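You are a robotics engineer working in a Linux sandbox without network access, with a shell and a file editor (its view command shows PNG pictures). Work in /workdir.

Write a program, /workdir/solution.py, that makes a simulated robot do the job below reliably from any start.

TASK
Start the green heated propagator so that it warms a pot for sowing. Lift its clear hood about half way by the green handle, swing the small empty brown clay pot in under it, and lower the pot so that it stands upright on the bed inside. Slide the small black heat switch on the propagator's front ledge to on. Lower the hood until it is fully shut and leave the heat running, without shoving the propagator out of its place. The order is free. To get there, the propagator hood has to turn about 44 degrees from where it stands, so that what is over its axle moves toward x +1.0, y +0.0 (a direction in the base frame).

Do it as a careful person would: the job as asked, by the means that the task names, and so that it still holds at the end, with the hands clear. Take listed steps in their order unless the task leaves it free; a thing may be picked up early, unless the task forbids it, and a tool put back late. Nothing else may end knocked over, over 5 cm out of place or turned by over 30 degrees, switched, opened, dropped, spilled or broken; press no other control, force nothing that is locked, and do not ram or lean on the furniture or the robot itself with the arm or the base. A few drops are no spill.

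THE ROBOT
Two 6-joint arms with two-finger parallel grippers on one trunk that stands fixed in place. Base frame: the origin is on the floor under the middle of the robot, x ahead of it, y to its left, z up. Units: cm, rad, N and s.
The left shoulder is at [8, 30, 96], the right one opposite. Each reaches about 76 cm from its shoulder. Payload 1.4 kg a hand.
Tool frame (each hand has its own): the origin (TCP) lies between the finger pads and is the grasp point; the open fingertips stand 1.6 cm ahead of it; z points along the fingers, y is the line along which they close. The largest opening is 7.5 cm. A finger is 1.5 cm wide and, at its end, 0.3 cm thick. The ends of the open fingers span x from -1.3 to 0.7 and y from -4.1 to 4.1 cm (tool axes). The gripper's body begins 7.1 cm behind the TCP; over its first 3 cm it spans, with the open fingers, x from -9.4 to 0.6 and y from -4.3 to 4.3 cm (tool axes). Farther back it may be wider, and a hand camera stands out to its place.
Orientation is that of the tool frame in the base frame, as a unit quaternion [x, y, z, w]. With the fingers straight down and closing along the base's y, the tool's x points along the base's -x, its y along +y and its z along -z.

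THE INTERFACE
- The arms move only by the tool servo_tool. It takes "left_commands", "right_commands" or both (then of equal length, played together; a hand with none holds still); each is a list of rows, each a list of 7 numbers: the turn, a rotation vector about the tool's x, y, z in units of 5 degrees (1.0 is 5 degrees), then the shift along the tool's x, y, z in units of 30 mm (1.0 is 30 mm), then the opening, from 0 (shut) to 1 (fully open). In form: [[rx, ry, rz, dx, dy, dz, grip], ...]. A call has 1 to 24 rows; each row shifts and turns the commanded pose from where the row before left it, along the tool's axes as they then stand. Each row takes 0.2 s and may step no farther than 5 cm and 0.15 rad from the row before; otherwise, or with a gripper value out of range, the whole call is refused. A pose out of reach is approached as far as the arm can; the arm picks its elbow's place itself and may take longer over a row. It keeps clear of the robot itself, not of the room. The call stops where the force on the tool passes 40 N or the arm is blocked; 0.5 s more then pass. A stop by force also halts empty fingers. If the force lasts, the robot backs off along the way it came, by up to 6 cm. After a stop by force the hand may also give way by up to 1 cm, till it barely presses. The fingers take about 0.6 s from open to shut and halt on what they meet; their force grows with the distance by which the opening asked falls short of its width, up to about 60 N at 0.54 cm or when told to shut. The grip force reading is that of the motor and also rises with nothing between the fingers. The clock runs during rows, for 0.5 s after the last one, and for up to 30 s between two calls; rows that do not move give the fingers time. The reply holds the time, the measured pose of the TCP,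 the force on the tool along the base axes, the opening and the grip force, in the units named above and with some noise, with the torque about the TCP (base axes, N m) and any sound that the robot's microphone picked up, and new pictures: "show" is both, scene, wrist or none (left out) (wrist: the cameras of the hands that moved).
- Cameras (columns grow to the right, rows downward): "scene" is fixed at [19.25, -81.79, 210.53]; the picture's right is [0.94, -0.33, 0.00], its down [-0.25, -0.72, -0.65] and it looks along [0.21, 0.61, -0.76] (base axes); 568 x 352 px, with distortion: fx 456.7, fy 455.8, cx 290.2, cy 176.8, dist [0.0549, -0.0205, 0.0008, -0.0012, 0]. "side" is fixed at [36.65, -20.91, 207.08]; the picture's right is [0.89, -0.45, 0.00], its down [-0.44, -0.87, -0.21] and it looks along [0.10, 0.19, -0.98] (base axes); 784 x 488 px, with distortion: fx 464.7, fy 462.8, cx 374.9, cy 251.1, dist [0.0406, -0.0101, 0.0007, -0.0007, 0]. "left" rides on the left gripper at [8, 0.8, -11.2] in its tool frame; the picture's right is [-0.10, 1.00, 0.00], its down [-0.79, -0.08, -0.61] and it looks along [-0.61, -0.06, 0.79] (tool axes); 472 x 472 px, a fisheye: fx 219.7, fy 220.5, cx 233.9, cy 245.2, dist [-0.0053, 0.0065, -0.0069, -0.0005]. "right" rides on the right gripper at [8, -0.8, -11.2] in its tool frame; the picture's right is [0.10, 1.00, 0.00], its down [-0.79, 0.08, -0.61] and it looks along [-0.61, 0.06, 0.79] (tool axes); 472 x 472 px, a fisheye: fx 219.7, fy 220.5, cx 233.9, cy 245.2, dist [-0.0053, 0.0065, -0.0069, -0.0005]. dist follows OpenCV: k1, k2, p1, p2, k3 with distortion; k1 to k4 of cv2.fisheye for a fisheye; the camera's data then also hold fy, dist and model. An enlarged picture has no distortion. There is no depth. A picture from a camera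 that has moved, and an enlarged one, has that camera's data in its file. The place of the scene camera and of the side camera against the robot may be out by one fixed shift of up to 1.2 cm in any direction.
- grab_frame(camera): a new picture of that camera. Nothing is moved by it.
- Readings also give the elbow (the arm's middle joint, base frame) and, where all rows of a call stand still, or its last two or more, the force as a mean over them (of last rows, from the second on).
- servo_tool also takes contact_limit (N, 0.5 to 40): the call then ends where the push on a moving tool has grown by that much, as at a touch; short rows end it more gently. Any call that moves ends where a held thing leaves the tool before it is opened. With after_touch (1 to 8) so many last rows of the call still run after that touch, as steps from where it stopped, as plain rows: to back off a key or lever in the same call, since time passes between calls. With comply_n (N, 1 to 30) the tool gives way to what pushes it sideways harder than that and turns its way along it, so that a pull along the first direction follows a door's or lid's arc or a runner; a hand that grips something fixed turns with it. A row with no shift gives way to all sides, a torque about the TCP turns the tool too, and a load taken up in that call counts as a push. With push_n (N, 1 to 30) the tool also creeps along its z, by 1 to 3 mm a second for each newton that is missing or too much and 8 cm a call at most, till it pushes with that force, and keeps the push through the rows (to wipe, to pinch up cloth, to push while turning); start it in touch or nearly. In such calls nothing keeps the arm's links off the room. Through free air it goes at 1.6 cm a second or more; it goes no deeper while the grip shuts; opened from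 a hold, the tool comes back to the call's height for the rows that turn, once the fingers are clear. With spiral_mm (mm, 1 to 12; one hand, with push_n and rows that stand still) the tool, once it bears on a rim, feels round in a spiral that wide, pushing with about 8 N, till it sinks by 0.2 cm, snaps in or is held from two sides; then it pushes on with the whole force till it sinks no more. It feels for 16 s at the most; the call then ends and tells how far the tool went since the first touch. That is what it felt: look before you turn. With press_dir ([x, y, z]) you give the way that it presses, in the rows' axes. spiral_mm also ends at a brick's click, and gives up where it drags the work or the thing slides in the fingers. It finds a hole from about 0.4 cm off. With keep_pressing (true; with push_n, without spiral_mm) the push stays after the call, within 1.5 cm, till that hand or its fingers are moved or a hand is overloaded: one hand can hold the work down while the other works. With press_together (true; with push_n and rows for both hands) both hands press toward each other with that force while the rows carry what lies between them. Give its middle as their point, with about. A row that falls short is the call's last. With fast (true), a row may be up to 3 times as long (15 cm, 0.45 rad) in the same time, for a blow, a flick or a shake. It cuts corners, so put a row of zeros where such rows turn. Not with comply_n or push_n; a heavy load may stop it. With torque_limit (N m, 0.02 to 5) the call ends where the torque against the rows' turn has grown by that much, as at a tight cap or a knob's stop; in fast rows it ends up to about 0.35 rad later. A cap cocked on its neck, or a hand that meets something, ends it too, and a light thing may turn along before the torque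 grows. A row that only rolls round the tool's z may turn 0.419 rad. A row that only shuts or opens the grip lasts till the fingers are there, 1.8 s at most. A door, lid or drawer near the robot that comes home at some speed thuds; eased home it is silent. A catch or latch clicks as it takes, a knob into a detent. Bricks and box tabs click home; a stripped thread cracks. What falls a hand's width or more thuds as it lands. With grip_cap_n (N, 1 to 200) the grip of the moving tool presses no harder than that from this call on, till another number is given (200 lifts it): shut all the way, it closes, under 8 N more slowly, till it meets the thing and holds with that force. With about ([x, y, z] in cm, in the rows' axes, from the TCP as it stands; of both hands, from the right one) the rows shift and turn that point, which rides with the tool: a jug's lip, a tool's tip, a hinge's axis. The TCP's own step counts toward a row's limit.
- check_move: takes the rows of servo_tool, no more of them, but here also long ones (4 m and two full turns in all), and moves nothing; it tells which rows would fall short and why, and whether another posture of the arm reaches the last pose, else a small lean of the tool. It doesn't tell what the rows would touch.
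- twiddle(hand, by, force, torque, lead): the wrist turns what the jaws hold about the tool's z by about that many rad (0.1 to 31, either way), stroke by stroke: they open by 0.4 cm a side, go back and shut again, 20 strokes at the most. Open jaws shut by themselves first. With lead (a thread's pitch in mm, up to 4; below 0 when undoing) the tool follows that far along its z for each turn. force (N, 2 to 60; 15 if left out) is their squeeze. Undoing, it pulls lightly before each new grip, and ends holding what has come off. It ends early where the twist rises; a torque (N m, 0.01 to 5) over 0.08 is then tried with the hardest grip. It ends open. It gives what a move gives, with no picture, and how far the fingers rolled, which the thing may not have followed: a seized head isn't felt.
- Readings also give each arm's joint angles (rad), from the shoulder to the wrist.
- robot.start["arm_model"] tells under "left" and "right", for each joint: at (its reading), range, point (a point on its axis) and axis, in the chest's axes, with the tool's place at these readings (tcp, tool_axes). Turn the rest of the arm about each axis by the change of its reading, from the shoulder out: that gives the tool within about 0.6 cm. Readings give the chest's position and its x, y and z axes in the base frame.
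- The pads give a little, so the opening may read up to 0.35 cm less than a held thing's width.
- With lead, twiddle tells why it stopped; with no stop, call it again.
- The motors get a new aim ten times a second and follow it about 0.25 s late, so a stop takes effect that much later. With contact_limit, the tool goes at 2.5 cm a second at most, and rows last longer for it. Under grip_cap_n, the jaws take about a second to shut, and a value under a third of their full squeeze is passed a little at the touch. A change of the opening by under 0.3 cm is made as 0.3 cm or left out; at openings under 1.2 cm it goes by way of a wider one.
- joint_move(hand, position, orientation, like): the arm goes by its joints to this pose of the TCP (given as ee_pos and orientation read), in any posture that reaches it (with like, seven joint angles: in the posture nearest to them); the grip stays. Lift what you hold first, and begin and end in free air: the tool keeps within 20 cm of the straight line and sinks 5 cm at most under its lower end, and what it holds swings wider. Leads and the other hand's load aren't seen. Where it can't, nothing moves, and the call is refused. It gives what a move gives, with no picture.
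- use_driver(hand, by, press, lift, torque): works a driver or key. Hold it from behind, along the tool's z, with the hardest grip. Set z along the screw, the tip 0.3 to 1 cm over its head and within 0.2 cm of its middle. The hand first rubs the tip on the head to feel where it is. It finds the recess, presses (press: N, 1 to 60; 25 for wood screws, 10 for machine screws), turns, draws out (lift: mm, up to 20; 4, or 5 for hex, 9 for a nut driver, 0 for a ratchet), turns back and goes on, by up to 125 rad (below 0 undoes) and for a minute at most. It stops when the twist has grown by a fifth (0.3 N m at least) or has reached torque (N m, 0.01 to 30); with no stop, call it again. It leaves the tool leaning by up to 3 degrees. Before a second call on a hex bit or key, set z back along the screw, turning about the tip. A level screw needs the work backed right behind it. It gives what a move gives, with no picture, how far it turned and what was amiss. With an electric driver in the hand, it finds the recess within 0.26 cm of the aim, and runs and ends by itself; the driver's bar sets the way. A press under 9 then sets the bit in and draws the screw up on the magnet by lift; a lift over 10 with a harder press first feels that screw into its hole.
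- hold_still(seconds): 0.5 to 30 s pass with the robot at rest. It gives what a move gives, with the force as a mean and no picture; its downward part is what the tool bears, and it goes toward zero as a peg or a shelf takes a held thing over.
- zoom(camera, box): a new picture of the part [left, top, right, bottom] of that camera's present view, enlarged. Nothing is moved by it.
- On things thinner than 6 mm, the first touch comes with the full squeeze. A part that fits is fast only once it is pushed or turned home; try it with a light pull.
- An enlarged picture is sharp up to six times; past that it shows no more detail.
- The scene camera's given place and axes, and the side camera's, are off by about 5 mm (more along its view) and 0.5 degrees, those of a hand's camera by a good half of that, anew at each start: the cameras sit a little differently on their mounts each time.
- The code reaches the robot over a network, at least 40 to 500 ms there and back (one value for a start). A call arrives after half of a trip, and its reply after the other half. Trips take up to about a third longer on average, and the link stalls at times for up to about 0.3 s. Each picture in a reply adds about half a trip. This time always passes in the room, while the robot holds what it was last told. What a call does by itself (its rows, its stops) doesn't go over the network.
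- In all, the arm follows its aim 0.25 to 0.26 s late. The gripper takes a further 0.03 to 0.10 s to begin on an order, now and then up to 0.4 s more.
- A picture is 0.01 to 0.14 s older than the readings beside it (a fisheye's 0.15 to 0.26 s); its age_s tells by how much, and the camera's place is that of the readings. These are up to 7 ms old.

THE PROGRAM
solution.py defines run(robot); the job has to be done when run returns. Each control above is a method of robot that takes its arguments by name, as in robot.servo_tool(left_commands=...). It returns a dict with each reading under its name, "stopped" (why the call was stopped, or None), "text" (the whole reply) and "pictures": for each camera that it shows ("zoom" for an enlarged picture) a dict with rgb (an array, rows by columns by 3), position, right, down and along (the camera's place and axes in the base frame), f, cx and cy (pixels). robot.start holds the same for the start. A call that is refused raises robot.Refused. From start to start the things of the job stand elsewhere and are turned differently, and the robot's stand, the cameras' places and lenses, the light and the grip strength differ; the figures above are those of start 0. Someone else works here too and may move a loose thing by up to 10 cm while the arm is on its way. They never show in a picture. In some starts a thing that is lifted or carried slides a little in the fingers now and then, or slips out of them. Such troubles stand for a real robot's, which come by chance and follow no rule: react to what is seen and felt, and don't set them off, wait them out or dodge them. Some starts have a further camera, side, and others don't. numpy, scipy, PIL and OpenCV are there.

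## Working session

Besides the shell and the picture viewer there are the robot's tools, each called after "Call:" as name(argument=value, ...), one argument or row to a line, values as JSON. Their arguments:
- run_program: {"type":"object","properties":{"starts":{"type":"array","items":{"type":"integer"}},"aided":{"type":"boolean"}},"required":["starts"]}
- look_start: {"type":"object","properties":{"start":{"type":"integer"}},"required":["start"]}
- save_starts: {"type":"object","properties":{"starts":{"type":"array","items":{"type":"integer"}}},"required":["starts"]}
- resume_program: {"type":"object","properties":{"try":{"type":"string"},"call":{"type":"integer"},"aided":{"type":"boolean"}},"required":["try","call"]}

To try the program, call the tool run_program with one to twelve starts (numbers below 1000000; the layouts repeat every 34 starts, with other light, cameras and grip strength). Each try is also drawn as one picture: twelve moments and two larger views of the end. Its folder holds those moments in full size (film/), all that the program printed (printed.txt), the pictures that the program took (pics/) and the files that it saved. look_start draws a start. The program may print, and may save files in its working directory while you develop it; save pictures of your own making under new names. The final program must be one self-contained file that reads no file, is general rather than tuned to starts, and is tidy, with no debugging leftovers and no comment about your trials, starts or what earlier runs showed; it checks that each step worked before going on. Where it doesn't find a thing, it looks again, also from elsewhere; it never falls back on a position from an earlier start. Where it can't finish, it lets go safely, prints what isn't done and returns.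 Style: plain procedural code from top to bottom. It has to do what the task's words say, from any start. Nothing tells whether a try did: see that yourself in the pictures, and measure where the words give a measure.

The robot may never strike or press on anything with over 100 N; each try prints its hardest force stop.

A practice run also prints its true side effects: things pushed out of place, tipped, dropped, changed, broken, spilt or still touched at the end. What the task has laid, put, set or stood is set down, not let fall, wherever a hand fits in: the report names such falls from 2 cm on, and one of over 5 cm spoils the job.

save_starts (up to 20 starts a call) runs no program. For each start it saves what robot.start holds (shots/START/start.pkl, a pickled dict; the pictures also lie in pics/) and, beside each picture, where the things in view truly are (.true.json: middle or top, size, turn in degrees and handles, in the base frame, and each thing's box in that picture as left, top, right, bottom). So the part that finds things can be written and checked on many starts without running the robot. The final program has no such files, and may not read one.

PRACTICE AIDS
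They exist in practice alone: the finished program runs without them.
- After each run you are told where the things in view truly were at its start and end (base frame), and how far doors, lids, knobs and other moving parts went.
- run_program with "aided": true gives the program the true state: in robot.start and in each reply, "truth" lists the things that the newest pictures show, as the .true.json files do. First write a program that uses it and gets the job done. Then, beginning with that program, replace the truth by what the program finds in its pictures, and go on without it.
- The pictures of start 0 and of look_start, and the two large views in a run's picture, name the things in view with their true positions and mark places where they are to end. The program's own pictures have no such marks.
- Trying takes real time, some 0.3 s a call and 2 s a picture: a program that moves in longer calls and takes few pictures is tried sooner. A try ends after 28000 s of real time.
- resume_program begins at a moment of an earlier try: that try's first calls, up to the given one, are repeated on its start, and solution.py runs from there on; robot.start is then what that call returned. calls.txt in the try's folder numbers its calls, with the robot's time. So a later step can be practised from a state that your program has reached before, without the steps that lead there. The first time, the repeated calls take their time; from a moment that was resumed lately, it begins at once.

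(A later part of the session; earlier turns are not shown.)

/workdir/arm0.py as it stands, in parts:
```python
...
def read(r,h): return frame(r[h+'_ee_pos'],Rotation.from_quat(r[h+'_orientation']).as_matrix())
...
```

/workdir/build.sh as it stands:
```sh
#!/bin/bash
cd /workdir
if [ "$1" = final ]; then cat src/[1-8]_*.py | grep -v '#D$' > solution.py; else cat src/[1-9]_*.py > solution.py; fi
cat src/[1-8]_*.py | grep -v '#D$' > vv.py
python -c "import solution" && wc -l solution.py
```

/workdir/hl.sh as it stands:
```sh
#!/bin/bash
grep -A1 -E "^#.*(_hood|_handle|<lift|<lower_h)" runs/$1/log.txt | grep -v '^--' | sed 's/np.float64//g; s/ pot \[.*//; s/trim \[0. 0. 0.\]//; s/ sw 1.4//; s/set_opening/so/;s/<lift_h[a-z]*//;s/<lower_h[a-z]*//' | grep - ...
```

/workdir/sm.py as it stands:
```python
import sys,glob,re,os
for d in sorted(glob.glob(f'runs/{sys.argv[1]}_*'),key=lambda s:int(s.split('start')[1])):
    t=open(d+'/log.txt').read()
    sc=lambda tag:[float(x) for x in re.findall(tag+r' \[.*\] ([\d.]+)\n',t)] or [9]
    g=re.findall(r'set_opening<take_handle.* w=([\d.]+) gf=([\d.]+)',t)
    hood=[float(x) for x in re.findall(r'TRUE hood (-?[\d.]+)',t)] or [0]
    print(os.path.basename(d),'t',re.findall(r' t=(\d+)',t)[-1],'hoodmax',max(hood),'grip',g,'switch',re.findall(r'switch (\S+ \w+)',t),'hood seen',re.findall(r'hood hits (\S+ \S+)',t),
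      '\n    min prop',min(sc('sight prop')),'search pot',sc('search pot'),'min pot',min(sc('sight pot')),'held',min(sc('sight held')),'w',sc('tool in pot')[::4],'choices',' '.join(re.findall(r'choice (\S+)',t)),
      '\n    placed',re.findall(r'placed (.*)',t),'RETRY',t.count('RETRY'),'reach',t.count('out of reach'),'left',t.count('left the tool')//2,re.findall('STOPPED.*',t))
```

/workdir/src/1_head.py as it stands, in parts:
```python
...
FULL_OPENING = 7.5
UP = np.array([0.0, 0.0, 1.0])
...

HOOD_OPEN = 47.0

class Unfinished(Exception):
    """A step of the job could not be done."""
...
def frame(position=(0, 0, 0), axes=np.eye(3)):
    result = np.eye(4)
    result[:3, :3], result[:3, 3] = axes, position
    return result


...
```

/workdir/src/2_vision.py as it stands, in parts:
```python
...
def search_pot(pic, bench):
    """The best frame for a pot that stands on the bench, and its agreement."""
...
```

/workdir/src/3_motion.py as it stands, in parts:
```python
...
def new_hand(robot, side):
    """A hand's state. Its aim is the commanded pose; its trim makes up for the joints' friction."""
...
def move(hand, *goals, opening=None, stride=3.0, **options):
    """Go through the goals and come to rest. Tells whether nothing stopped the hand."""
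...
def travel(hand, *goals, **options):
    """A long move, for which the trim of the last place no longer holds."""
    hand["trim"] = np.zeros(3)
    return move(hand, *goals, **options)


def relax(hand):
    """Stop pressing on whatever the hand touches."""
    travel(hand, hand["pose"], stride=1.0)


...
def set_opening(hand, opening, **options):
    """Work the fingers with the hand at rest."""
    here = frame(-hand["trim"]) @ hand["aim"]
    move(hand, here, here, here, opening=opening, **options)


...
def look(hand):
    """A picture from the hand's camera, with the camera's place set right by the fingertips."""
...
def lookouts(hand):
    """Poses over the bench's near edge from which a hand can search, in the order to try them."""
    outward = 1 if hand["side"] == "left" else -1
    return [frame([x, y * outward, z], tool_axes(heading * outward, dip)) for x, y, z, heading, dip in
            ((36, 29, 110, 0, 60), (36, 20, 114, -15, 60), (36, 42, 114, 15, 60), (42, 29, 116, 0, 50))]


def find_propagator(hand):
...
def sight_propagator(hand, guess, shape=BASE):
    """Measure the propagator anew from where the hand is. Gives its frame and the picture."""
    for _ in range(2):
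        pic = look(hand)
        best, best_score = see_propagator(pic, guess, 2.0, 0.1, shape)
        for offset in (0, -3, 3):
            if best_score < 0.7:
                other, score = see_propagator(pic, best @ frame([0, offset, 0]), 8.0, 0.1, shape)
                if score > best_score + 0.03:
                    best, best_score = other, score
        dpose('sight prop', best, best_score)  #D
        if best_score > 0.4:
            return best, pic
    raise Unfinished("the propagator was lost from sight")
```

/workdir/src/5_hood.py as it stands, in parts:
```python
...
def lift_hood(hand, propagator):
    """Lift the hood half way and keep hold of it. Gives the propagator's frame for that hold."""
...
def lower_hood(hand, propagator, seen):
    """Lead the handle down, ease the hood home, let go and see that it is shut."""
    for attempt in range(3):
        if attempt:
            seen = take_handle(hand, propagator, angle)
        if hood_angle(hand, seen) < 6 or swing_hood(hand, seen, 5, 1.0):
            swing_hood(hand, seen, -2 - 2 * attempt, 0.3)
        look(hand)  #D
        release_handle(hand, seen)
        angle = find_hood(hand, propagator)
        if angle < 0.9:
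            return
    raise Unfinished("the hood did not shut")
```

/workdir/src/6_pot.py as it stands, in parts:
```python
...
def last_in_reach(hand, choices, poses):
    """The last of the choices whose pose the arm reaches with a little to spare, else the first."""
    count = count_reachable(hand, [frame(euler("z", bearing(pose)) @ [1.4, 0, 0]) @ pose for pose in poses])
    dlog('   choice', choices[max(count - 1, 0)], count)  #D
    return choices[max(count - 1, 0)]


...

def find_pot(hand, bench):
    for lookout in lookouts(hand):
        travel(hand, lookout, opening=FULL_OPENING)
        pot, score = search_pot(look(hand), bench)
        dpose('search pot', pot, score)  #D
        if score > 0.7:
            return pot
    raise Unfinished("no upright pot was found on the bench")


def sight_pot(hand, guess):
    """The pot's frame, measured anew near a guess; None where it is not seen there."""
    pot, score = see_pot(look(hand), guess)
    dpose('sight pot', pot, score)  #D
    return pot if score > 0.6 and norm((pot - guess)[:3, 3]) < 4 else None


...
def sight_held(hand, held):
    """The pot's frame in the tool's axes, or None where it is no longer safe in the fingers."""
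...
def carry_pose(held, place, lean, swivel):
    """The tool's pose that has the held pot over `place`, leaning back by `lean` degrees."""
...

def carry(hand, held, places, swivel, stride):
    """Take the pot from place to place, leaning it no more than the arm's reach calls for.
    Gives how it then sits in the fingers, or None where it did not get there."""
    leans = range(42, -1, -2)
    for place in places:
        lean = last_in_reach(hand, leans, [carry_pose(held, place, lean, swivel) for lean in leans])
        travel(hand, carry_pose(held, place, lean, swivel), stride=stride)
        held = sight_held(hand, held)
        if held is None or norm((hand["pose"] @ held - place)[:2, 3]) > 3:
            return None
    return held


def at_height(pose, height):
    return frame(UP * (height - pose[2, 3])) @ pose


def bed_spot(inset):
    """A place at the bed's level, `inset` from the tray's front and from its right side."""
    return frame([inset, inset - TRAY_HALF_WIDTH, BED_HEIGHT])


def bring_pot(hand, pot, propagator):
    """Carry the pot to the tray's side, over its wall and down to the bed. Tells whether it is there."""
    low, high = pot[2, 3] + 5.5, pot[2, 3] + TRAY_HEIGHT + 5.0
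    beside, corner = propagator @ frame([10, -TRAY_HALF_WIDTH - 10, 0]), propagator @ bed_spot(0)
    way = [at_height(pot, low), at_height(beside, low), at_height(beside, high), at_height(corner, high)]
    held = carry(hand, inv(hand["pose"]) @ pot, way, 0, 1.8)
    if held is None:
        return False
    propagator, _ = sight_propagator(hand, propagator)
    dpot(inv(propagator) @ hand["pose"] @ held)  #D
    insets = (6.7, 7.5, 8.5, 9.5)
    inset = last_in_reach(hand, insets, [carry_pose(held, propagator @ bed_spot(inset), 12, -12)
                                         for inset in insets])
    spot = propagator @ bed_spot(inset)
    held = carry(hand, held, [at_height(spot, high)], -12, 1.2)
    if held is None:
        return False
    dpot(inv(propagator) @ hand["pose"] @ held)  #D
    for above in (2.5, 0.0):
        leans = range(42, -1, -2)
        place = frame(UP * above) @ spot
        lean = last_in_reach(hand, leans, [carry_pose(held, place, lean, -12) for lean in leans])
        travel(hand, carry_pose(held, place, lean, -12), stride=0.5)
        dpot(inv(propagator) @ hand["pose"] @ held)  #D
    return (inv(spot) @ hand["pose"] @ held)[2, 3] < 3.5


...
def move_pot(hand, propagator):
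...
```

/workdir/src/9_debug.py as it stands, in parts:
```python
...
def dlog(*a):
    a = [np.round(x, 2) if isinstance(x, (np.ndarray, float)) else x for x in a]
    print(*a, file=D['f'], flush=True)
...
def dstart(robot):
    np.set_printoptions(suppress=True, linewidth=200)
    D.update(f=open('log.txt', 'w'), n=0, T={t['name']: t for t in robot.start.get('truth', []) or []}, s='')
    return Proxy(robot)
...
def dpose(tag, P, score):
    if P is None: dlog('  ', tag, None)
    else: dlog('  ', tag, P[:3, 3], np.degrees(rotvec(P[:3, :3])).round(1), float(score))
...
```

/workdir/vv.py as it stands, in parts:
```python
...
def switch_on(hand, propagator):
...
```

Call:
run_program(
  starts=[0,10,15,28,9],
  aided=true,
)

```text
start 0: the program ran to its end; ended at 174 s after 113 calls; force stops 0; side effects: none; picture: runs/014_start0/film.png
truly, at the start (base frame, cm): propagator hood middle [70.7, 23.0, 102.8], turned to -0.0 degrees (shut 0.0, open 100.0); clay pot middle [57.4, -34.0, 90.5], turned 144.0 degrees; propagator bed top [71.0, 23.0, 89.8], turned 0.0 degrees; heat switch middle [54.0, 17.5, 92.9], slid to 0.0 (shut 0.0, open 1.4); broad bean seed middle [53.6, -9.1, 87.7], turned -13.0 degrees; broad bean seed middle [56.4, -9.1, 87.7], turned 2.0 degrees; bean saucer middle [55.0, -8.0, 88.0], turned 0.0 degrees; broad bean seed middle [53.6, -6.9, 87.7], turned 3.0 degrees; broad bean seed middle [56.4, -6.9, 87.7], turned -12.0 degrees; heated propagator middle [69.0, 23.0, 90.7], turned 0.0 degrees; vent slider middle [71.0, 20.5, 106.7], slid to 0.0 (shut 0.0, open 4.8); top chest drawer middle [69.3, 55.0, 74.4], slid to 0.0 (shut 0.0, open 44.5); right store cupboard door middle [50.7, -42.7, 49.0], turned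 to 0.0 degrees (shut 0.0, open 108.0); soaking saucer middle [59.0, 68.0, 89.0], turned 0.0 degrees
truly, at the end (base frame, cm): propagator hood middle [70.6, 23.1, 102.8], turned to -0.0 degrees (shut 0.0, open 100.0); clay pot middle [63.2, 9.7, 93.3], turned 175.0 degrees; propagator bed top [70.9, 23.1, 89.8], turned 0.0 degrees; heat switch middle [53.9, 16.2, 92.9], slid to 1.4 (shut 0.0, open 1.4); broad bean seed middle [53.6, -9.1, 87.7], turned -13.0 degrees; broad bean seed middle [53.6, -6.9, 87.7], turned 3.0 degrees; bean saucer middle [55.0, -8.0, 88.0], turned 0.0 degrees; broad bean seed middle [56.4, -9.1, 87.7], turned 2.0 degrees; vent slider middle [70.9, 20.6, 106.7], slid to 0.0 (shut 0.0, open 4.8); broad bean seed middle [56.4, -6.9, 87.7], turned -12.0 degrees; heated propagator middle [68.9, 23.1, 90.7], turned 0.0 degrees
truly, parts that move: propagator hood turns from 0 (shut) to 100 (open) degrees: -0 at the start, -0 to 47.4 on the way, -0 at the end; heat switch slides from 0 (shut) to 14 (open) mm: 0 at the start, 0 to 14 on the way, 14 at the end; vent slider slides from 0 (shut) to 48 (open) mm: 0 at the start, 0 to 0 on the way, 0 at the end; top chest drawer slides from 0 (shut) to 445 (open) mm: 0 at the start, 0 to 0 on the way, 0 at the end; right store cupboard door turns from 0 (shut) to 108 (open) degrees: 0 at the start, 0 to 0 on the way, 0 at the end

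start 10: the program ran to its end; ended at 142 s after 121 calls; force stops 0; side effects: none; picture: runs/014_start10/film.png
truly, at the start (base frame, cm): propagator hood middle [70.7, 33.0, 102.8], turned to -0.0 degrees (shut 0.0, open 100.0); clay pot middle [55.7, -27.8, 90.5], turned -99.0 degrees; propagator bed top [71.0, 33.0, 89.8], turned 0.0 degrees; heat switch middle [54.0, 27.5, 92.9], slid to 0.0 (shut 0.0, open 1.4); heated propagator middle [69.0, 33.0, 90.7], turned 0.0 degrees; broad bean seed middle [53.6, 3.1, 87.7], turned 3.0 degrees; broad bean seed middle [56.4, 3.1, 87.7], turned -12.0 degrees; bean saucer middle [55.0, 2.0, 88.0], turned 0.0 degrees; broad bean seed middle [53.6, 0.9, 87.7], turned -13.0 degrees; broad bean seed middle [56.4, 0.9, 87.7], turned 2.0 degrees; vent slider middle [71.0, 30.5, 106.7], slid to 0.0 (shut 0.0, open 4.8); right store cupboard door middle [50.7, -32.7, 49.0], turned to 0.0 degrees (shut 0.0, open 108.0); left store cupboard door middle [50.7, 12.3, 49.0], turned to 0.0 degrees (shut 0.0, open 108.0)
truly, at the end (base frame, cm): propagator hood middle [70.4, 33.1, 102.8], turned to -0.0 degrees (shut 0.0, open 100.0); clay pot middle [62.4, 18.2, 93.3], turned -94.0 degrees; propagator bed top [70.7, 33.0, 89.8], turned 0.0 degrees; heat switch middle [53.6, 26.2, 92.9], slid to 1.4 (shut 0.0, open 1.4); vent slider middle [70.7, 30.5, 106.7], slid to 0.0 (shut 0.0, open 4.8); broad bean seed middle [53.6, 3.1, 87.7], turned 3.0 degrees; heated propagator middle [68.7, 33.1, 90.7], turned 0.0 degrees; broad bean seed middle [56.4, 3.1, 87.7], turned -12.0 degrees; bean saucer middle [55.0, 2.0, 88.0], turned 0.0 degrees; broad bean seed middle [53.6, 0.9, 87.7], turned -13.0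 degrees; broad bean seed middle [56.4, 0.9, 87.7], turned 2.0 degrees
truly, parts that move: propagator hood turns from 0 (shut) to 100 (open) degrees: -0 at the start, -0 to 47.3 on the way, -0 at the end; heat switch slides from 0 (shut) to 14 (open) mm: 0 at the start, 0 to 14 on the way, 14 at the end; vent slider slides from 0 (shut) to 48 (open) mm: 0 at the start, 0 to 0 on the way, 0 at the end; right store cupboard door turns from 0 (shut) to 108 (open) degrees: 0 at the start, 0 to 0 on the way, 0 at the end; left store cupboard door turns from 0 (shut) to 108 (open) degrees: 0 at the start, 0 to 0 on the way, 0 at the end; top chest drawer slides from 0 (shut) to 445 (open) mm: 0 at the start, 0 to 0 on the way, 0 at the end

start 15: the program ran to its end; ended at 139 s after 114 calls; force stops 0; side effects: none; picture: runs/014_start15/film.png
truly, at the start (base frame, cm): propagator hood middle [70.7, 28.0, 102.8], turned to -0.0 degrees (shut 0.0, open 100.0); clay pot middle [65.3, -33.0, 90.5], turned -144.0 degrees; propagator bed top [71.0, 28.0, 89.8], turned 0.0 degrees; heat switch middle [54.0, 22.5, 92.9], slid to 0.0 (shut 0.0, open 1.4); broad bean seed middle [53.6, -4.1, 87.7], turned -13.0 degrees; broad bean seed middle [56.4, -4.1, 87.7], turned 2.0 degrees; bean saucer middle [55.0, -3.0, 88.0], turned 0.0 degrees; broad bean seed middle [53.6, -1.9, 87.7], turned 3.0 degrees; broad bean seed middle [56.4, -1.9, 87.7], turned -12.0 degrees; heated propagator middle [69.0, 28.0, 90.7], turned 0.0 degrees; right store cupboard door middle [50.7, -37.7, 49.0], turned to 0.0 degrees (shut 0.0, open 108.0); vent slider middle [71.0, 25.5, 106.7], slid to 0.0 (shut 0.0, open 4.8)
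truly, at the end (base frame, cm): propagator hood middle [70.5, 28.3, 102.8], turned to -0.0 degrees (shut 0.0, open 100.0); clay pot middle [62.2, 14.7, 93.3], turned -108.0 degrees; propagator bed top [70.8, 28.3, 89.8], turned -1.0 degrees; heat switch middle [53.7, 21.6, 92.9], slid to 1.4 (shut 0.0, open 1.4); vent slider middle [70.7, 25.8, 106.7], slid to 0.0 (shut 0.0, open 4.8); broad bean seed middle [53.6, -4.1, 87.7], turned -13.0 degrees; heated propagator middle [68.8, 28.3, 90.7], turned -1.0 degrees; bean saucer middle [55.0, -3.0, 88.0], turned 0.0 degrees; broad bean seed middle [56.4, -4.1, 87.7], turned 2.0 degrees; broad bean seed middle [53.6, -1.9, 87.7], turned 3.0 degrees; broad bean seed middle [56.4, -1.9, 87.7], turned -12.0 degrees
truly, parts that move: propagator hood turns from 0 (shut) to 100 (open) degrees: -0 at the start, -0 to 48 on the way, -0 at the end; heat switch slides from 0 (shut) to 14 (open) mm: 0 at the start, 0 to 14 on the way, 14 at the end; right store cupboard door turns from 0 (shut) to 108 (open) degrees: 0 at the start, 0 to 0 on the way, 0 at the end; vent slider slides from 0 (shut) to 48 (open) mm: 0 at the start, 0 to 0 on the way, 0 at the end; top chest drawer slides from 0 (shut) to 445 (open) mm: 0 at the start, 0 to 0 on the way, 0 at the end

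start 28: the program ran to its end; ended at 167 s after 112 calls; force stops 0; side effects: none; picture: runs/014_start28/film.png
truly, at the start (base frame, cm): propagator hood middle [70.7, 23.0, 102.8], turned to -0.0 degrees (shut 0.0, open 100.0); clay pot middle [68.9, -36.3, 90.5], turned 25.0 degrees; propagator bed top [71.0, 23.0, 89.8], turned 0.0 degrees; heat switch middle [54.0, 17.5, 92.9], slid to 0.0 (shut 0.0, open 1.4); broad bean seed middle [53.6, -9.1, 87.7], turned -13.0 degrees; broad bean seed middle [56.4, -9.1, 87.7], turned 2.0 degrees; bean saucer middle [55.0, -8.0, 88.0], turned 0.0 degrees; broad bean seed middle [53.6, -6.9, 87.7], turned 3.0 degrees; broad bean seed middle [56.4, -6.9, 87.7], turned -12.0 degrees; heated propagator middle [69.0, 23.0, 90.7], turned 0.0 degrees; vent slider middle [71.0, 20.5, 106.7], slid to 0.0 (shut 0.0, open 4.8); top chest drawer middle [69.3, 55.0, 74.4], slid to 0.0 (shut 0.0, open 44.5); soaking saucer middle [59.0, 68.0, 89.0], turned 0.0 degrees; right store cupboard door middle [50.7, -42.7, 49.0], turned to 0.0 degrees (shut 0.0, open 108.0)
truly, at the end (base frame, cm): propagator hood middle [70.7, 23.1, 102.8], turned to -0.0 degrees (shut 0.0, open 100.0); clay pot middle [63.7, 8.8, 93.3], turned 45.0 degrees; propagator bed top [71.0, 23.1, 89.8], turned 0.0 degrees; heat switch middle [54.0, 16.3, 92.9], slid to 1.4 (shut 0.0, open 1.4); broad bean seed middle [53.6, -9.1, 87.7], turned -13.0 degrees; broad bean seed middle [53.6, -6.9, 87.7], turned 3.0 degrees; bean saucer middle [55.0, -8.0, 88.0], turned 0.0 degrees; broad bean seed middle [56.4, -9.1, 87.7], turned 2.0 degrees; vent slider middle [71.0, 20.6, 106.7], slid to 0.0 (shut 0.0, open 4.8); broad bean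 seed middle [56.4, -6.9, 87.7], turned -12.0 degrees; heated propagator middle [69.0, 23.1, 90.7], turned 0.0 degrees
truly, parts that move: propagator hood turns from 0 (shut) to 100 (open) degrees: -0 at the start, -0 to 47.2 on the way, -0 at the end; heat switch slides from 0 (shut) to 14 (open) mm: 0 at the start, 0 to 14 on the way, 14 at the end; vent slider slides from 0 (shut) to 48 (open) mm: 0 at the start, 0 to 0 on the way, 0 at the end; top chest drawer slides from 0 (shut) to 445 (open) mm: 0 at the start, 0 to 0 on the way, 0 at the end; right store cupboard door turns from 0 (shut) to 108 (open) degrees: 0 at the start, 0 to 0 on the way, 0 at the end

start 9: the program ran to its end; ended at 153 s after 127 calls; force stops 0; side effects: none; picture: runs/014_start9/film.png
truly, at the start (base frame, cm): propagator hood middle [70.7, 18.0, 102.8], turned to -0.0 degrees (shut 0.0, open 100.0); clay pot middle [60.9, -44.0, 90.5], turned 99.0 degrees; propagator bed top [71.0, 18.0, 89.8], turned 0.0 degrees; heat switch middle [54.0, 12.5, 92.9], slid to 0.0 (shut 0.0, open 1.4); broad bean seed middle [53.6, -14.1, 87.7], turned -13.0 degrees; broad bean seed middle [53.6, -11.9, 87.7], turned 3.0 degrees; bean saucer middle [55.0, -13.0, 88.0], turned 0.0 degrees; broad bean seed middle [56.4, -14.1, 87.7], turned 2.0 degrees; broad bean seed middle [56.4, -11.9, 87.7], turned -12.0 degrees; heated propagator middle [69.0, 18.0, 90.7], turned 0.0 degrees; soaking saucer middle [59.0, 63.0, 89.0], turned 0.0 degrees; top chest drawer middle [69.3, 50.0, 74.4], slid to 0.0 (shut 0.0, open 44.5); vent slider middle [71.0, 15.5, 106.7], slid to 0.0 (shut 0.0, open 4.8); right store cupboard door middle [50.7, -47.7, 49.0], turned to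 0.0 degrees (shut 0.0, open 108.0); second chest drawer middle [69.3, 50.0, 60.9], slid to 0.0 (shut 0.0, open 44.5)
truly, at the end (base frame, cm): propagator hood middle [70.5, 18.1, 102.8], turned to -0.0 degrees (shut 0.0, open 100.0); clay pot middle [65.8, 6.6, 93.3], turned 127.0 degrees; propagator bed top [70.8, 18.0, 89.8], turned 0.0 degrees; heat switch middle [53.7, 11.2, 92.9], slid to 1.4 (shut 0.0, open 1.4); broad bean seed middle [53.6, -14.1, 87.7], turned -13.0 degrees; broad bean seed middle [53.6, -11.9, 87.7], turned 3.0 degrees; bean saucer middle [55.0, -13.0, 88.0], turned 0.0 degrees; broad bean seed middle [56.4, -14.1, 87.7], turned 2.0 degrees; broad bean seed middle [56.4, -11.9, 87.7], turned -12.0 degrees; vent slider middle [70.8, 15.5, 106.7], slid to 0.0 (shut 0.0, open 4.8); heated propagator middle [68.8, 18.1, 90.7], turned 0.0 degrees
truly, parts that move: propagator hood turns from 0 (shut) to 100 (open) degrees: -0 at the start, -0 to 47.2 on the way, -0 at the end; heat switch slides from 0 (shut) to 14 (open) mm: 0 at the start, 0 to 14 on the way, 14 at the end; top chest drawer slides from 0 (shut) to 445 (open) mm: 0 at the start, 0 to 0 on the way, 0 at the end; vent slider slides from 0 (shut) to 48 (open) mm: 0 at the start, 0 to 0 on the way, 0 at the end; right store cupboard door turns from 0 (shut) to 108 (open) degrees: 0 at the start, 0 to 0 on the way, 0 at the end; second chest drawer slides from 0 (shut) to 445 (open) mm: 0 at the start, 0 to 0 on the way, 0 at the end
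```

```bash
cd /workdir && python sm.py 014; ./hl.sh 014_start0; grep -c RESYNC runs/014*/log.txt
```

```text
014_start0 t 174 hoodmax 47.4 grip [('0.98', '30.1')] switch ['0.1 False', '1.55 True', '1.58 True'] hood seen ['106.35 0.0'] 
    min prop 0.7 search pot [0.86] min pot 0.96 held 0.9 w [0.8, 0.78] choices 40 0 0 6 0 7.5 18 10 8 
    placed ['[  7.14 -13.66   2.89] [ 0.8 -1.6 -0.6] 0.71'] RETRY 0 reach 0 left 0 []
014_start9 t 153 hoodmax 47.2 grip [('0.94', '28.0')] switch ['0.15 False', '1.55 True', '1.53 True'] hood seen ['102.14 0.0'] 
    min prop 0.73 search pot [0.91, 0.67, 0.86] min pot 0.42 held 0.92 w [0.86, 0.86] choices 40 40 0 0 4 0 9.5 16 10 8 
    placed ['[  9.72 -11.82   2.94] [ 0.6 -1.3 -0.9] 0.91'] RETRY 1 reach 0 left 0 []
014_start10 t 142 hoodmax 47.3 grip [('0.94', '20.2')] switch ['0.03 False', '1.58 True', '1.55 True'] hood seen ['99.2 0.0'] 
    min prop 0.7 search pot [0.85] min pot 0.92 held 0.91 w [0.72, 0.72] choices 40 0 12 16 8 6.7 26 22 20 
    placed ['[  7.93 -14.32   2.4 ] [ 1.6  0.3 -0.5] 0.7'] RETRY 0 reach 0 left 0 []
014_start15 t 139 hoodmax 48.0 grip [('0.97', '28.8')] switch ['0.08 False', '1.53 True', '1.55 True'] hood seen ['110.93 0.0'] 
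    min prop 0.73 search pot [0.87] min pot 0.92 held 0.92 w [0.8, 0.8] choices 40 0 4 8 4 6.7 20 12 10 
    placed ['[  6.52 -13.97   2.84] [ 1.1 -1.5 -0.4] 0.78'] RETRY 0 reach 0 left 0 []
014_start28 t 167 hoodmax 47.2 grip [('0.93', '16.0')] switch ['0.2 False', '1.7 True', '1.6 True'] hood seen ['101.73 0.0'] 
    min prop 0.68 search pot [0.7] min pot 0.94 held 0.79 w [0.9, 0.7] choices 40 0 2 10 6 6.7 20 14 12 
    placed ['[  7.66 -14.47   2.77] [ 0.5 -1.8 -0.7] 0.84'] RETRY 0 reach 0 left 0 []
#29 t=42 l travel<take_handle at [ 45.64  23.03 101.68] lag [ 0.01 -0.12  0.26]  F=[ 0 -1  1] w=4.0 gf=0.1   
   sight prop [55.89 23.1  88.21] [-0.8 -1.5  1.4] 0.94
#31 t=44 l settle<take_handle at [ 48.11  23.04 102.12] lag [-0.22 -0.08  0.1 ]  F=[-4 -1  0] w=4.0 gf=0.1   
   sight prop [55.86 23.06 88.12] [-0.8 -1.6  1.3] 0.93
#33 t=47 l settle<take_handle at [ 52.09  23.16 102.08] lag [-0.17 -0.02  0.05]  F=[-5  2  0] w=4.0 gf=0.2   
#34 t=49 l so<take_handle at [ 52.12  23.16 101.97] lag [-0.14 -0.02 -0.06]  F=[-3  1  1] w=0.98 gf=30.1   
      TRUE hood 0.0 prop [69.0, 23.1, 90.7] 0.0
#35 t=50 l swing_hood at [ 52.35  23.16 102.72] lag [-0.45 -0.07 -1.99]  F=[-4  1 -4] w=0.98 gf=29.4   
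      TRUE hood 1.1 prop [69.0, 23.0, 90.7] 0.0
#36 t=52 l swing_hood at [ 53.29  23.19 105.99] lag [-0.29 -0.09 -2.81] trim [0.  0.  1.4] F=[-2 -1 -4] w=0.98 gf=30.1   
      TRUE hood 6.7 prop [69.1, 23.0, 90.7] 0.0
#37 t=54 l swing_hood at [ 54.49  23.22 109.17] lag [-0.09 -0.12 -3.25] trim [0.  0.  2.4] F=[-1 -1 -5] w=0.96 gf=29.7   
      TRUE hood 12.3 prop [69.1, 23.0, 90.7] 0.0
#38 t=56 l swing_hood at [ 55.69  23.27 111.69] lag [-0.1  -0.13 -3.88] trim [0. 0. 3.] F=[-2  0 -5] w=0.96 gf=29.2   
      TRUE hood 16.9 prop [69.1, 23.0, 90.7] 0.0
#39 t=58 l swing_hood at [ 57.2   23.28 114.38] lag [-0.01 -0.19 -4.23] trim [0.  0.  3.6] F=[-2  1 -6] w=0.98 gf=30.2   
      TRUE hood 22.0 prop [69.1, 23.0, 90.7] 0.0
#40 t=60 l swing_hood at [ 58.99  23.28 116.99] lag [ 0.17 -0.26 -4.37] trim [0. 0. 4.] F=[-2  2 -7] w=0.98 gf=30.4   
      TRUE hood 27.4 prop [69.1, 23.0, 90.7] 0.0
#41 t=62 l swing_hood at [ 60.81  23.3  119.21] lag [ 0.19 -0.31 -4.53] trim [0.  0.  4.3] F=[-7  2 -8] w=0.98 gf=30.0   
      TRUE hood 32.2 prop [69.1, 23.0, 90.7] 0.0
#42 t=63 l swing_hood at [ 62.91  23.35 121.28] lag [ 0.33 -0.33 -4.66] trim [0.  0.  4.5] F=[ -6   0 -10] w=0.98 gf=29.9   
      TRUE hood 37.2 prop [69.1, 23.0, 90.7] 0.0
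#43 t=65 l swing_hood at [ 65.17  23.34 123.23] lag [ 0.46 -0.41 -4.69] trim [0.  0.  4.6] F=[-6  2 -8] w=0.98 gf=30.2   
      TRUE hood 42.2 prop [69.1, 23.0, 90.7] 0.0
#44 t=67 l swing_hood at [ 67.61  23.35 124.94] lag [ 0.63 -0.48 -4.71] trim [0.  0.  4.7] F=[-7  0 -9] w=0.98 gf=30.1   
      TRUE hood 47.2 prop [69.1, 23.0, 90.7] 0.0
#46 t=70 r travel<move_pot at [ 36.1  -29.16 109.63] lag [ 0.1  -0.16 -0.37]  F=[ 0 -1 -2] w=7.5 gf=0.1   
#92 t=134 l swing_hood at [ 66.41  23.25 124.23] lag [ 1.34 -0.51 -4.08] trim [0.  0.  4.7] F=[10 -3  1] w=0.98 gf=30.0   
      TRUE hood 45.0 prop [69.0, 23.0, 90.7] 0.0
#93 t=136 l swing_hood at [ 64.03  23.15 122.41] lag [ 1.13 -0.54 -3.64] trim [0.  0.  4.3] F=[12 -2  2] w=0.98 gf=29.7   
      TRUE hood 39.9 prop [69.0, 23.0, 90.7] 0.0
#94 t=138 l swing_hood at [ 61.89  23.09 120.34] lag [ 1.   -0.53 -3.26] trim [0.  0.  3.8] F=[ 8 -2  0] w=0.96 gf=29.8   
      TRUE hood 34.9 prop [69.0, 23.0, 90.7] 0.0
#95 t=140 l swing_hood at [ 59.87  23.05 118.2 ] lag [ 0.81 -0.5  -2.85] trim [0.  0.  3.4] F=[ 8 -1  0] w=0.98 gf=30.1   
      TRUE hood 30.0 prop [69.0, 23.0, 90.7] 0.0
#96 t=142 l swing_hood at [ 58.18  23.03 116.01] lag [ 0.78 -0.45 -2.32] trim [0. 0. 3.] F=[ 7  0 -1] w=0.98 gf=29.9   
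      TRUE hood 25.4 prop [69.0, 23.0, 90.7] 0.0
#97 t=144 l swing_hood at [ 56.53  23.02 113.57] lag [ 0.58 -0.39 -1.83] trim [0.  0.  2.5] F=[ 7 -1 -1] w=0.98 gf=29.6   
      TRUE hood 20.6 prop [69.0, 23.0, 90.7] 0.0
#98 t=146 l swing_hood at [ 55.16  23.02 111.  ] lag [ 0.46 -0.33 -1.35] trim [0. 0. 2.] F=[ 7 -1 -1] w=0.98 gf=29.6   
      TRUE hood 15.7 prop [69.0, 23.0, 90.7] 0.0
#99 t=147 l swing_hood at [ 53.91  23.02 108.5 ] lag [ 0.24 -0.27 -0.73] trim [0.  0.  1.6] F=[ 4  0 -1] w=0.98 gf=30.2   
      TRUE hood 11.3 prop [68.9, 23.1, 90.7] 0.0
#100 t=149 l swing_hood at [ 52.98  23.03 105.92] lag [ 0.12 -0.2  -0.01] trim [0. 0. 1.] F=[2 0 1] w=0.98 gf=30.4   
      TRUE hood 6.8 prop [68.9, 23.1, 90.7] 0.0
#101 t=151 l swing_hood at [ 52.82  23.04 105.34] lag [ 0.03 -0.18  0.41] trim [0.  0.  0.3] F=[-1  1  2] w=0.98 gf=30.5   
      TRUE hood 5.8 prop [68.9, 23.1, 90.7] 0.0
#102 t=153 l swing_hood at [ 52.49  23.07 104.04] lag [-0.02 -0.13  0.85] trim [ 0.   0.  -0.2] F=[-1  0  4] w=0.98 gf=30.4   
      TRUE hood 3.7 prop [68.9, 23.1, 90.7] 0.0
#103 t=156 l swing_hood at [ 52.14  23.14 102.25] lag [-0.14 -0.04  0.79] trim [ 0.   0.  -0.7] F=[-3  0  2] w=0.98 gf=29.8   
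      TRUE hood 0.6 prop [68.9, 23.1, 90.7] 0.0
#104 t=158 l swing_hood at [ 52.04  23.08 101.82] lag [-0.05 -0.08  1.72] trim [ 0.   0.  -0.7] F=[-2  1  5] w=0.98 gf=29.7   
      TRUE hood -0.0 prop [68.9, 23.1, 90.7] 0.0
#106 t=160 l travel<relax<release_handle at [ 52.05  23.08 101.93] lag [0.01 0.   0.11]  F=[ 1 -1  1] w=0.96 gf=30.4   
#107 t=162 l so<release_handle at [ 52.05  23.08 101.93] lag [0.01 0.   0.11]  F=[ 0 -1  0] w=3.48 gf=0.0   
#108 t=165 l release_handle at [ 44.4   22.93 101.68] lag [ 0.15 -0.06  0.01]  F=[ 3  0 -1] w=3.48 gf=0.1   
#109 t=166 l travel<find_hood at [ 45.28  23.13 101.19] lag [-0.35 -0.02 -0.23]  F=[-2  1  1] w=3.96 gf=0.0   
   sight prop [55.81 23.13 88.25] [-0.9 -1.6  1.3] 0.91
runs/014_start0/log.txt:0
runs/014_start10/log.txt:0
runs/014_start15/log.txt:0
runs/014_start28/log.txt:0
runs/014_start9/log.txt:0
```

```bash
cd /workdir && python - <<'E'
p='src/1_head.py';s=open(p).read()
s=s.replace("HOOD_OPEN = 47.0","HOOD_OPEN = 46.0")
open(p,'w').write(s)
p='src/5_hood.py';s=open(p).read()
s=s.replace("-2 - 2 * attempt","-3 - 2 * attempt")
s=s.replace('''    for attempt in range(3):
        if attempt:
''','''    angle = None
    for attempt in range(3):
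        if angle is not None:
''')
open(p,'w').write(s)
p='src/3_motion.py';s=open(p).read()
s=s.replace('''    """Measure the propagator anew from where the hand is. Gives its frame and the picture."""
    for _ in range(2):
        pic = look(hand)''','''    """Measure the propagator anew from here, else from farther back. Gives its frame and the picture."""
    for _ in range(3):
        pic = look(hand)''')
s=s.replace('''            return best, pic
''','''            return best, pic
        travel(hand, frame([-2.5, 0, 1]) @ hand["aim"], stride=1.0)
''')
open(p,'w').write(s)
p='src/6_pot.py';s=open(p).read()
a=s.index('def find_pot');b=s.index('def sight_pot')
s=s[:a]+'''def find_pot(hand, bench):
    best, best_score = None, 0.45
    for lookout in lookouts(hand):
        travel(hand, lookout, opening=FULL_OPENING)
        pot, score = search_pot(look(hand), bench)
        dpose('search pot', pot, score)  #D
        if score > best_score:
            best, best_score = pot, score
        if best_score > 0.75:
            break
    if best is None:
        raise Unfinished("no upright pot was found on the bench")
    return best


'''+s[b:]
a=s.index('def carry(');b=s.index('def at_height')
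s=s[:a]+'''def carry_to(hand, held, place, swivel, stride):
    """Take the pot to a place, leaning it no more than the arm's reach calls for."""
    leans = range(42, -1, -2)
    lean = last_in_reach(hand, leans, [carry_pose(held, place, lean, swivel) for lean in leans])
    travel(hand, carry_pose(held, place, lean, swivel), stride=stride)


def carry(hand, held, places, swivel, stride):
    """Take the pot from place to place. Gives how it then sits in the fingers, or None."""
    for place in places:
        carry_to(hand, held, place, swivel, stride)
        held = sight_held(hand, held)
        if held is None or norm((hand["pose"] @ held - place)[:2, 3]) > 3:
            return None
    return held


'''+s[b:]
s=s.replace('''        leans = range(42, -1, -2)
        place = frame(UP * above) @ spot
        lean = last_in_reach(hand, leans, [carry_pose(held, place, lean, -12) for lean in leans])
        travel(hand, carry_pose(held, place, lean, -12), stride=0.5)
''','''        carry_to(hand, held, frame(UP * above) @ spot, -12, 0.5)
''')
s=s.replace("insets = (6.7, 7.5, 8.5, 9.5)","insets = (7, 8, 9, 10)").replace("bed_spot(inset), 12, -12)","bed_spot(inset), 14, -12)")
open(p,'w').write(s)
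E
cat > src/7_run.py <<'E'

# ---------------------------------------------------------------- the job

def do_job(left, right, undone):
    """Do the steps, striking each off the list once it is seen to have worked."""
    for hand in (left, right):
        look(hand)
        travel(hand, frame([-5, 0, 1]) @ hand["pose"])
    propagator = find_propagator(left)
    switch_on(left, propagator)
    undone.remove("switch the heat on")
    at_handle = lift_hood(left, propagator)
    try:
        move_pot(right, propagator)
        undone.remove("stand the pot on the bed")
    finally:
        withdraw(right)
        lower_hood(left, propagator, at_handle)
        undone.remove("shut the hood")
    switch_on(left, propagator)
    undone.remove("leave the heat running")


def withdraw(hand):
    if hand["opening"] < 3:
        relax(hand)
        set_opening(hand, 3.5)
        move(hand, hand["pose"] @ frame([0, 0, -6]), stride=1.0)
    travel(hand, lookouts(hand)[0])


def run(robot):
    robot = dstart(robot)  #D
    left, right = new_hand(robot, "left"), new_hand(robot, "right")
    undone = ["switch the heat on", "stand the pot on the bed", "shut the hood", "leave the heat running"]
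    try:
        do_job(left, right, undone)
    except (Unfinished, robot.Refused) as trouble:
        print(f"Stopped, as {trouble}. Not done: {', '.join(undone)}.")
        dlog('STOPPED', trouble)  #D
    withdraw(left)
E
./build.sh; sed -i "s/,'left',t.count/,'sync',t.count('RESYNC'),'heard',re.findall('heard: (\\\\w+)',t),'left',t.count/" sm.py
```

```text
899 solution.py
```

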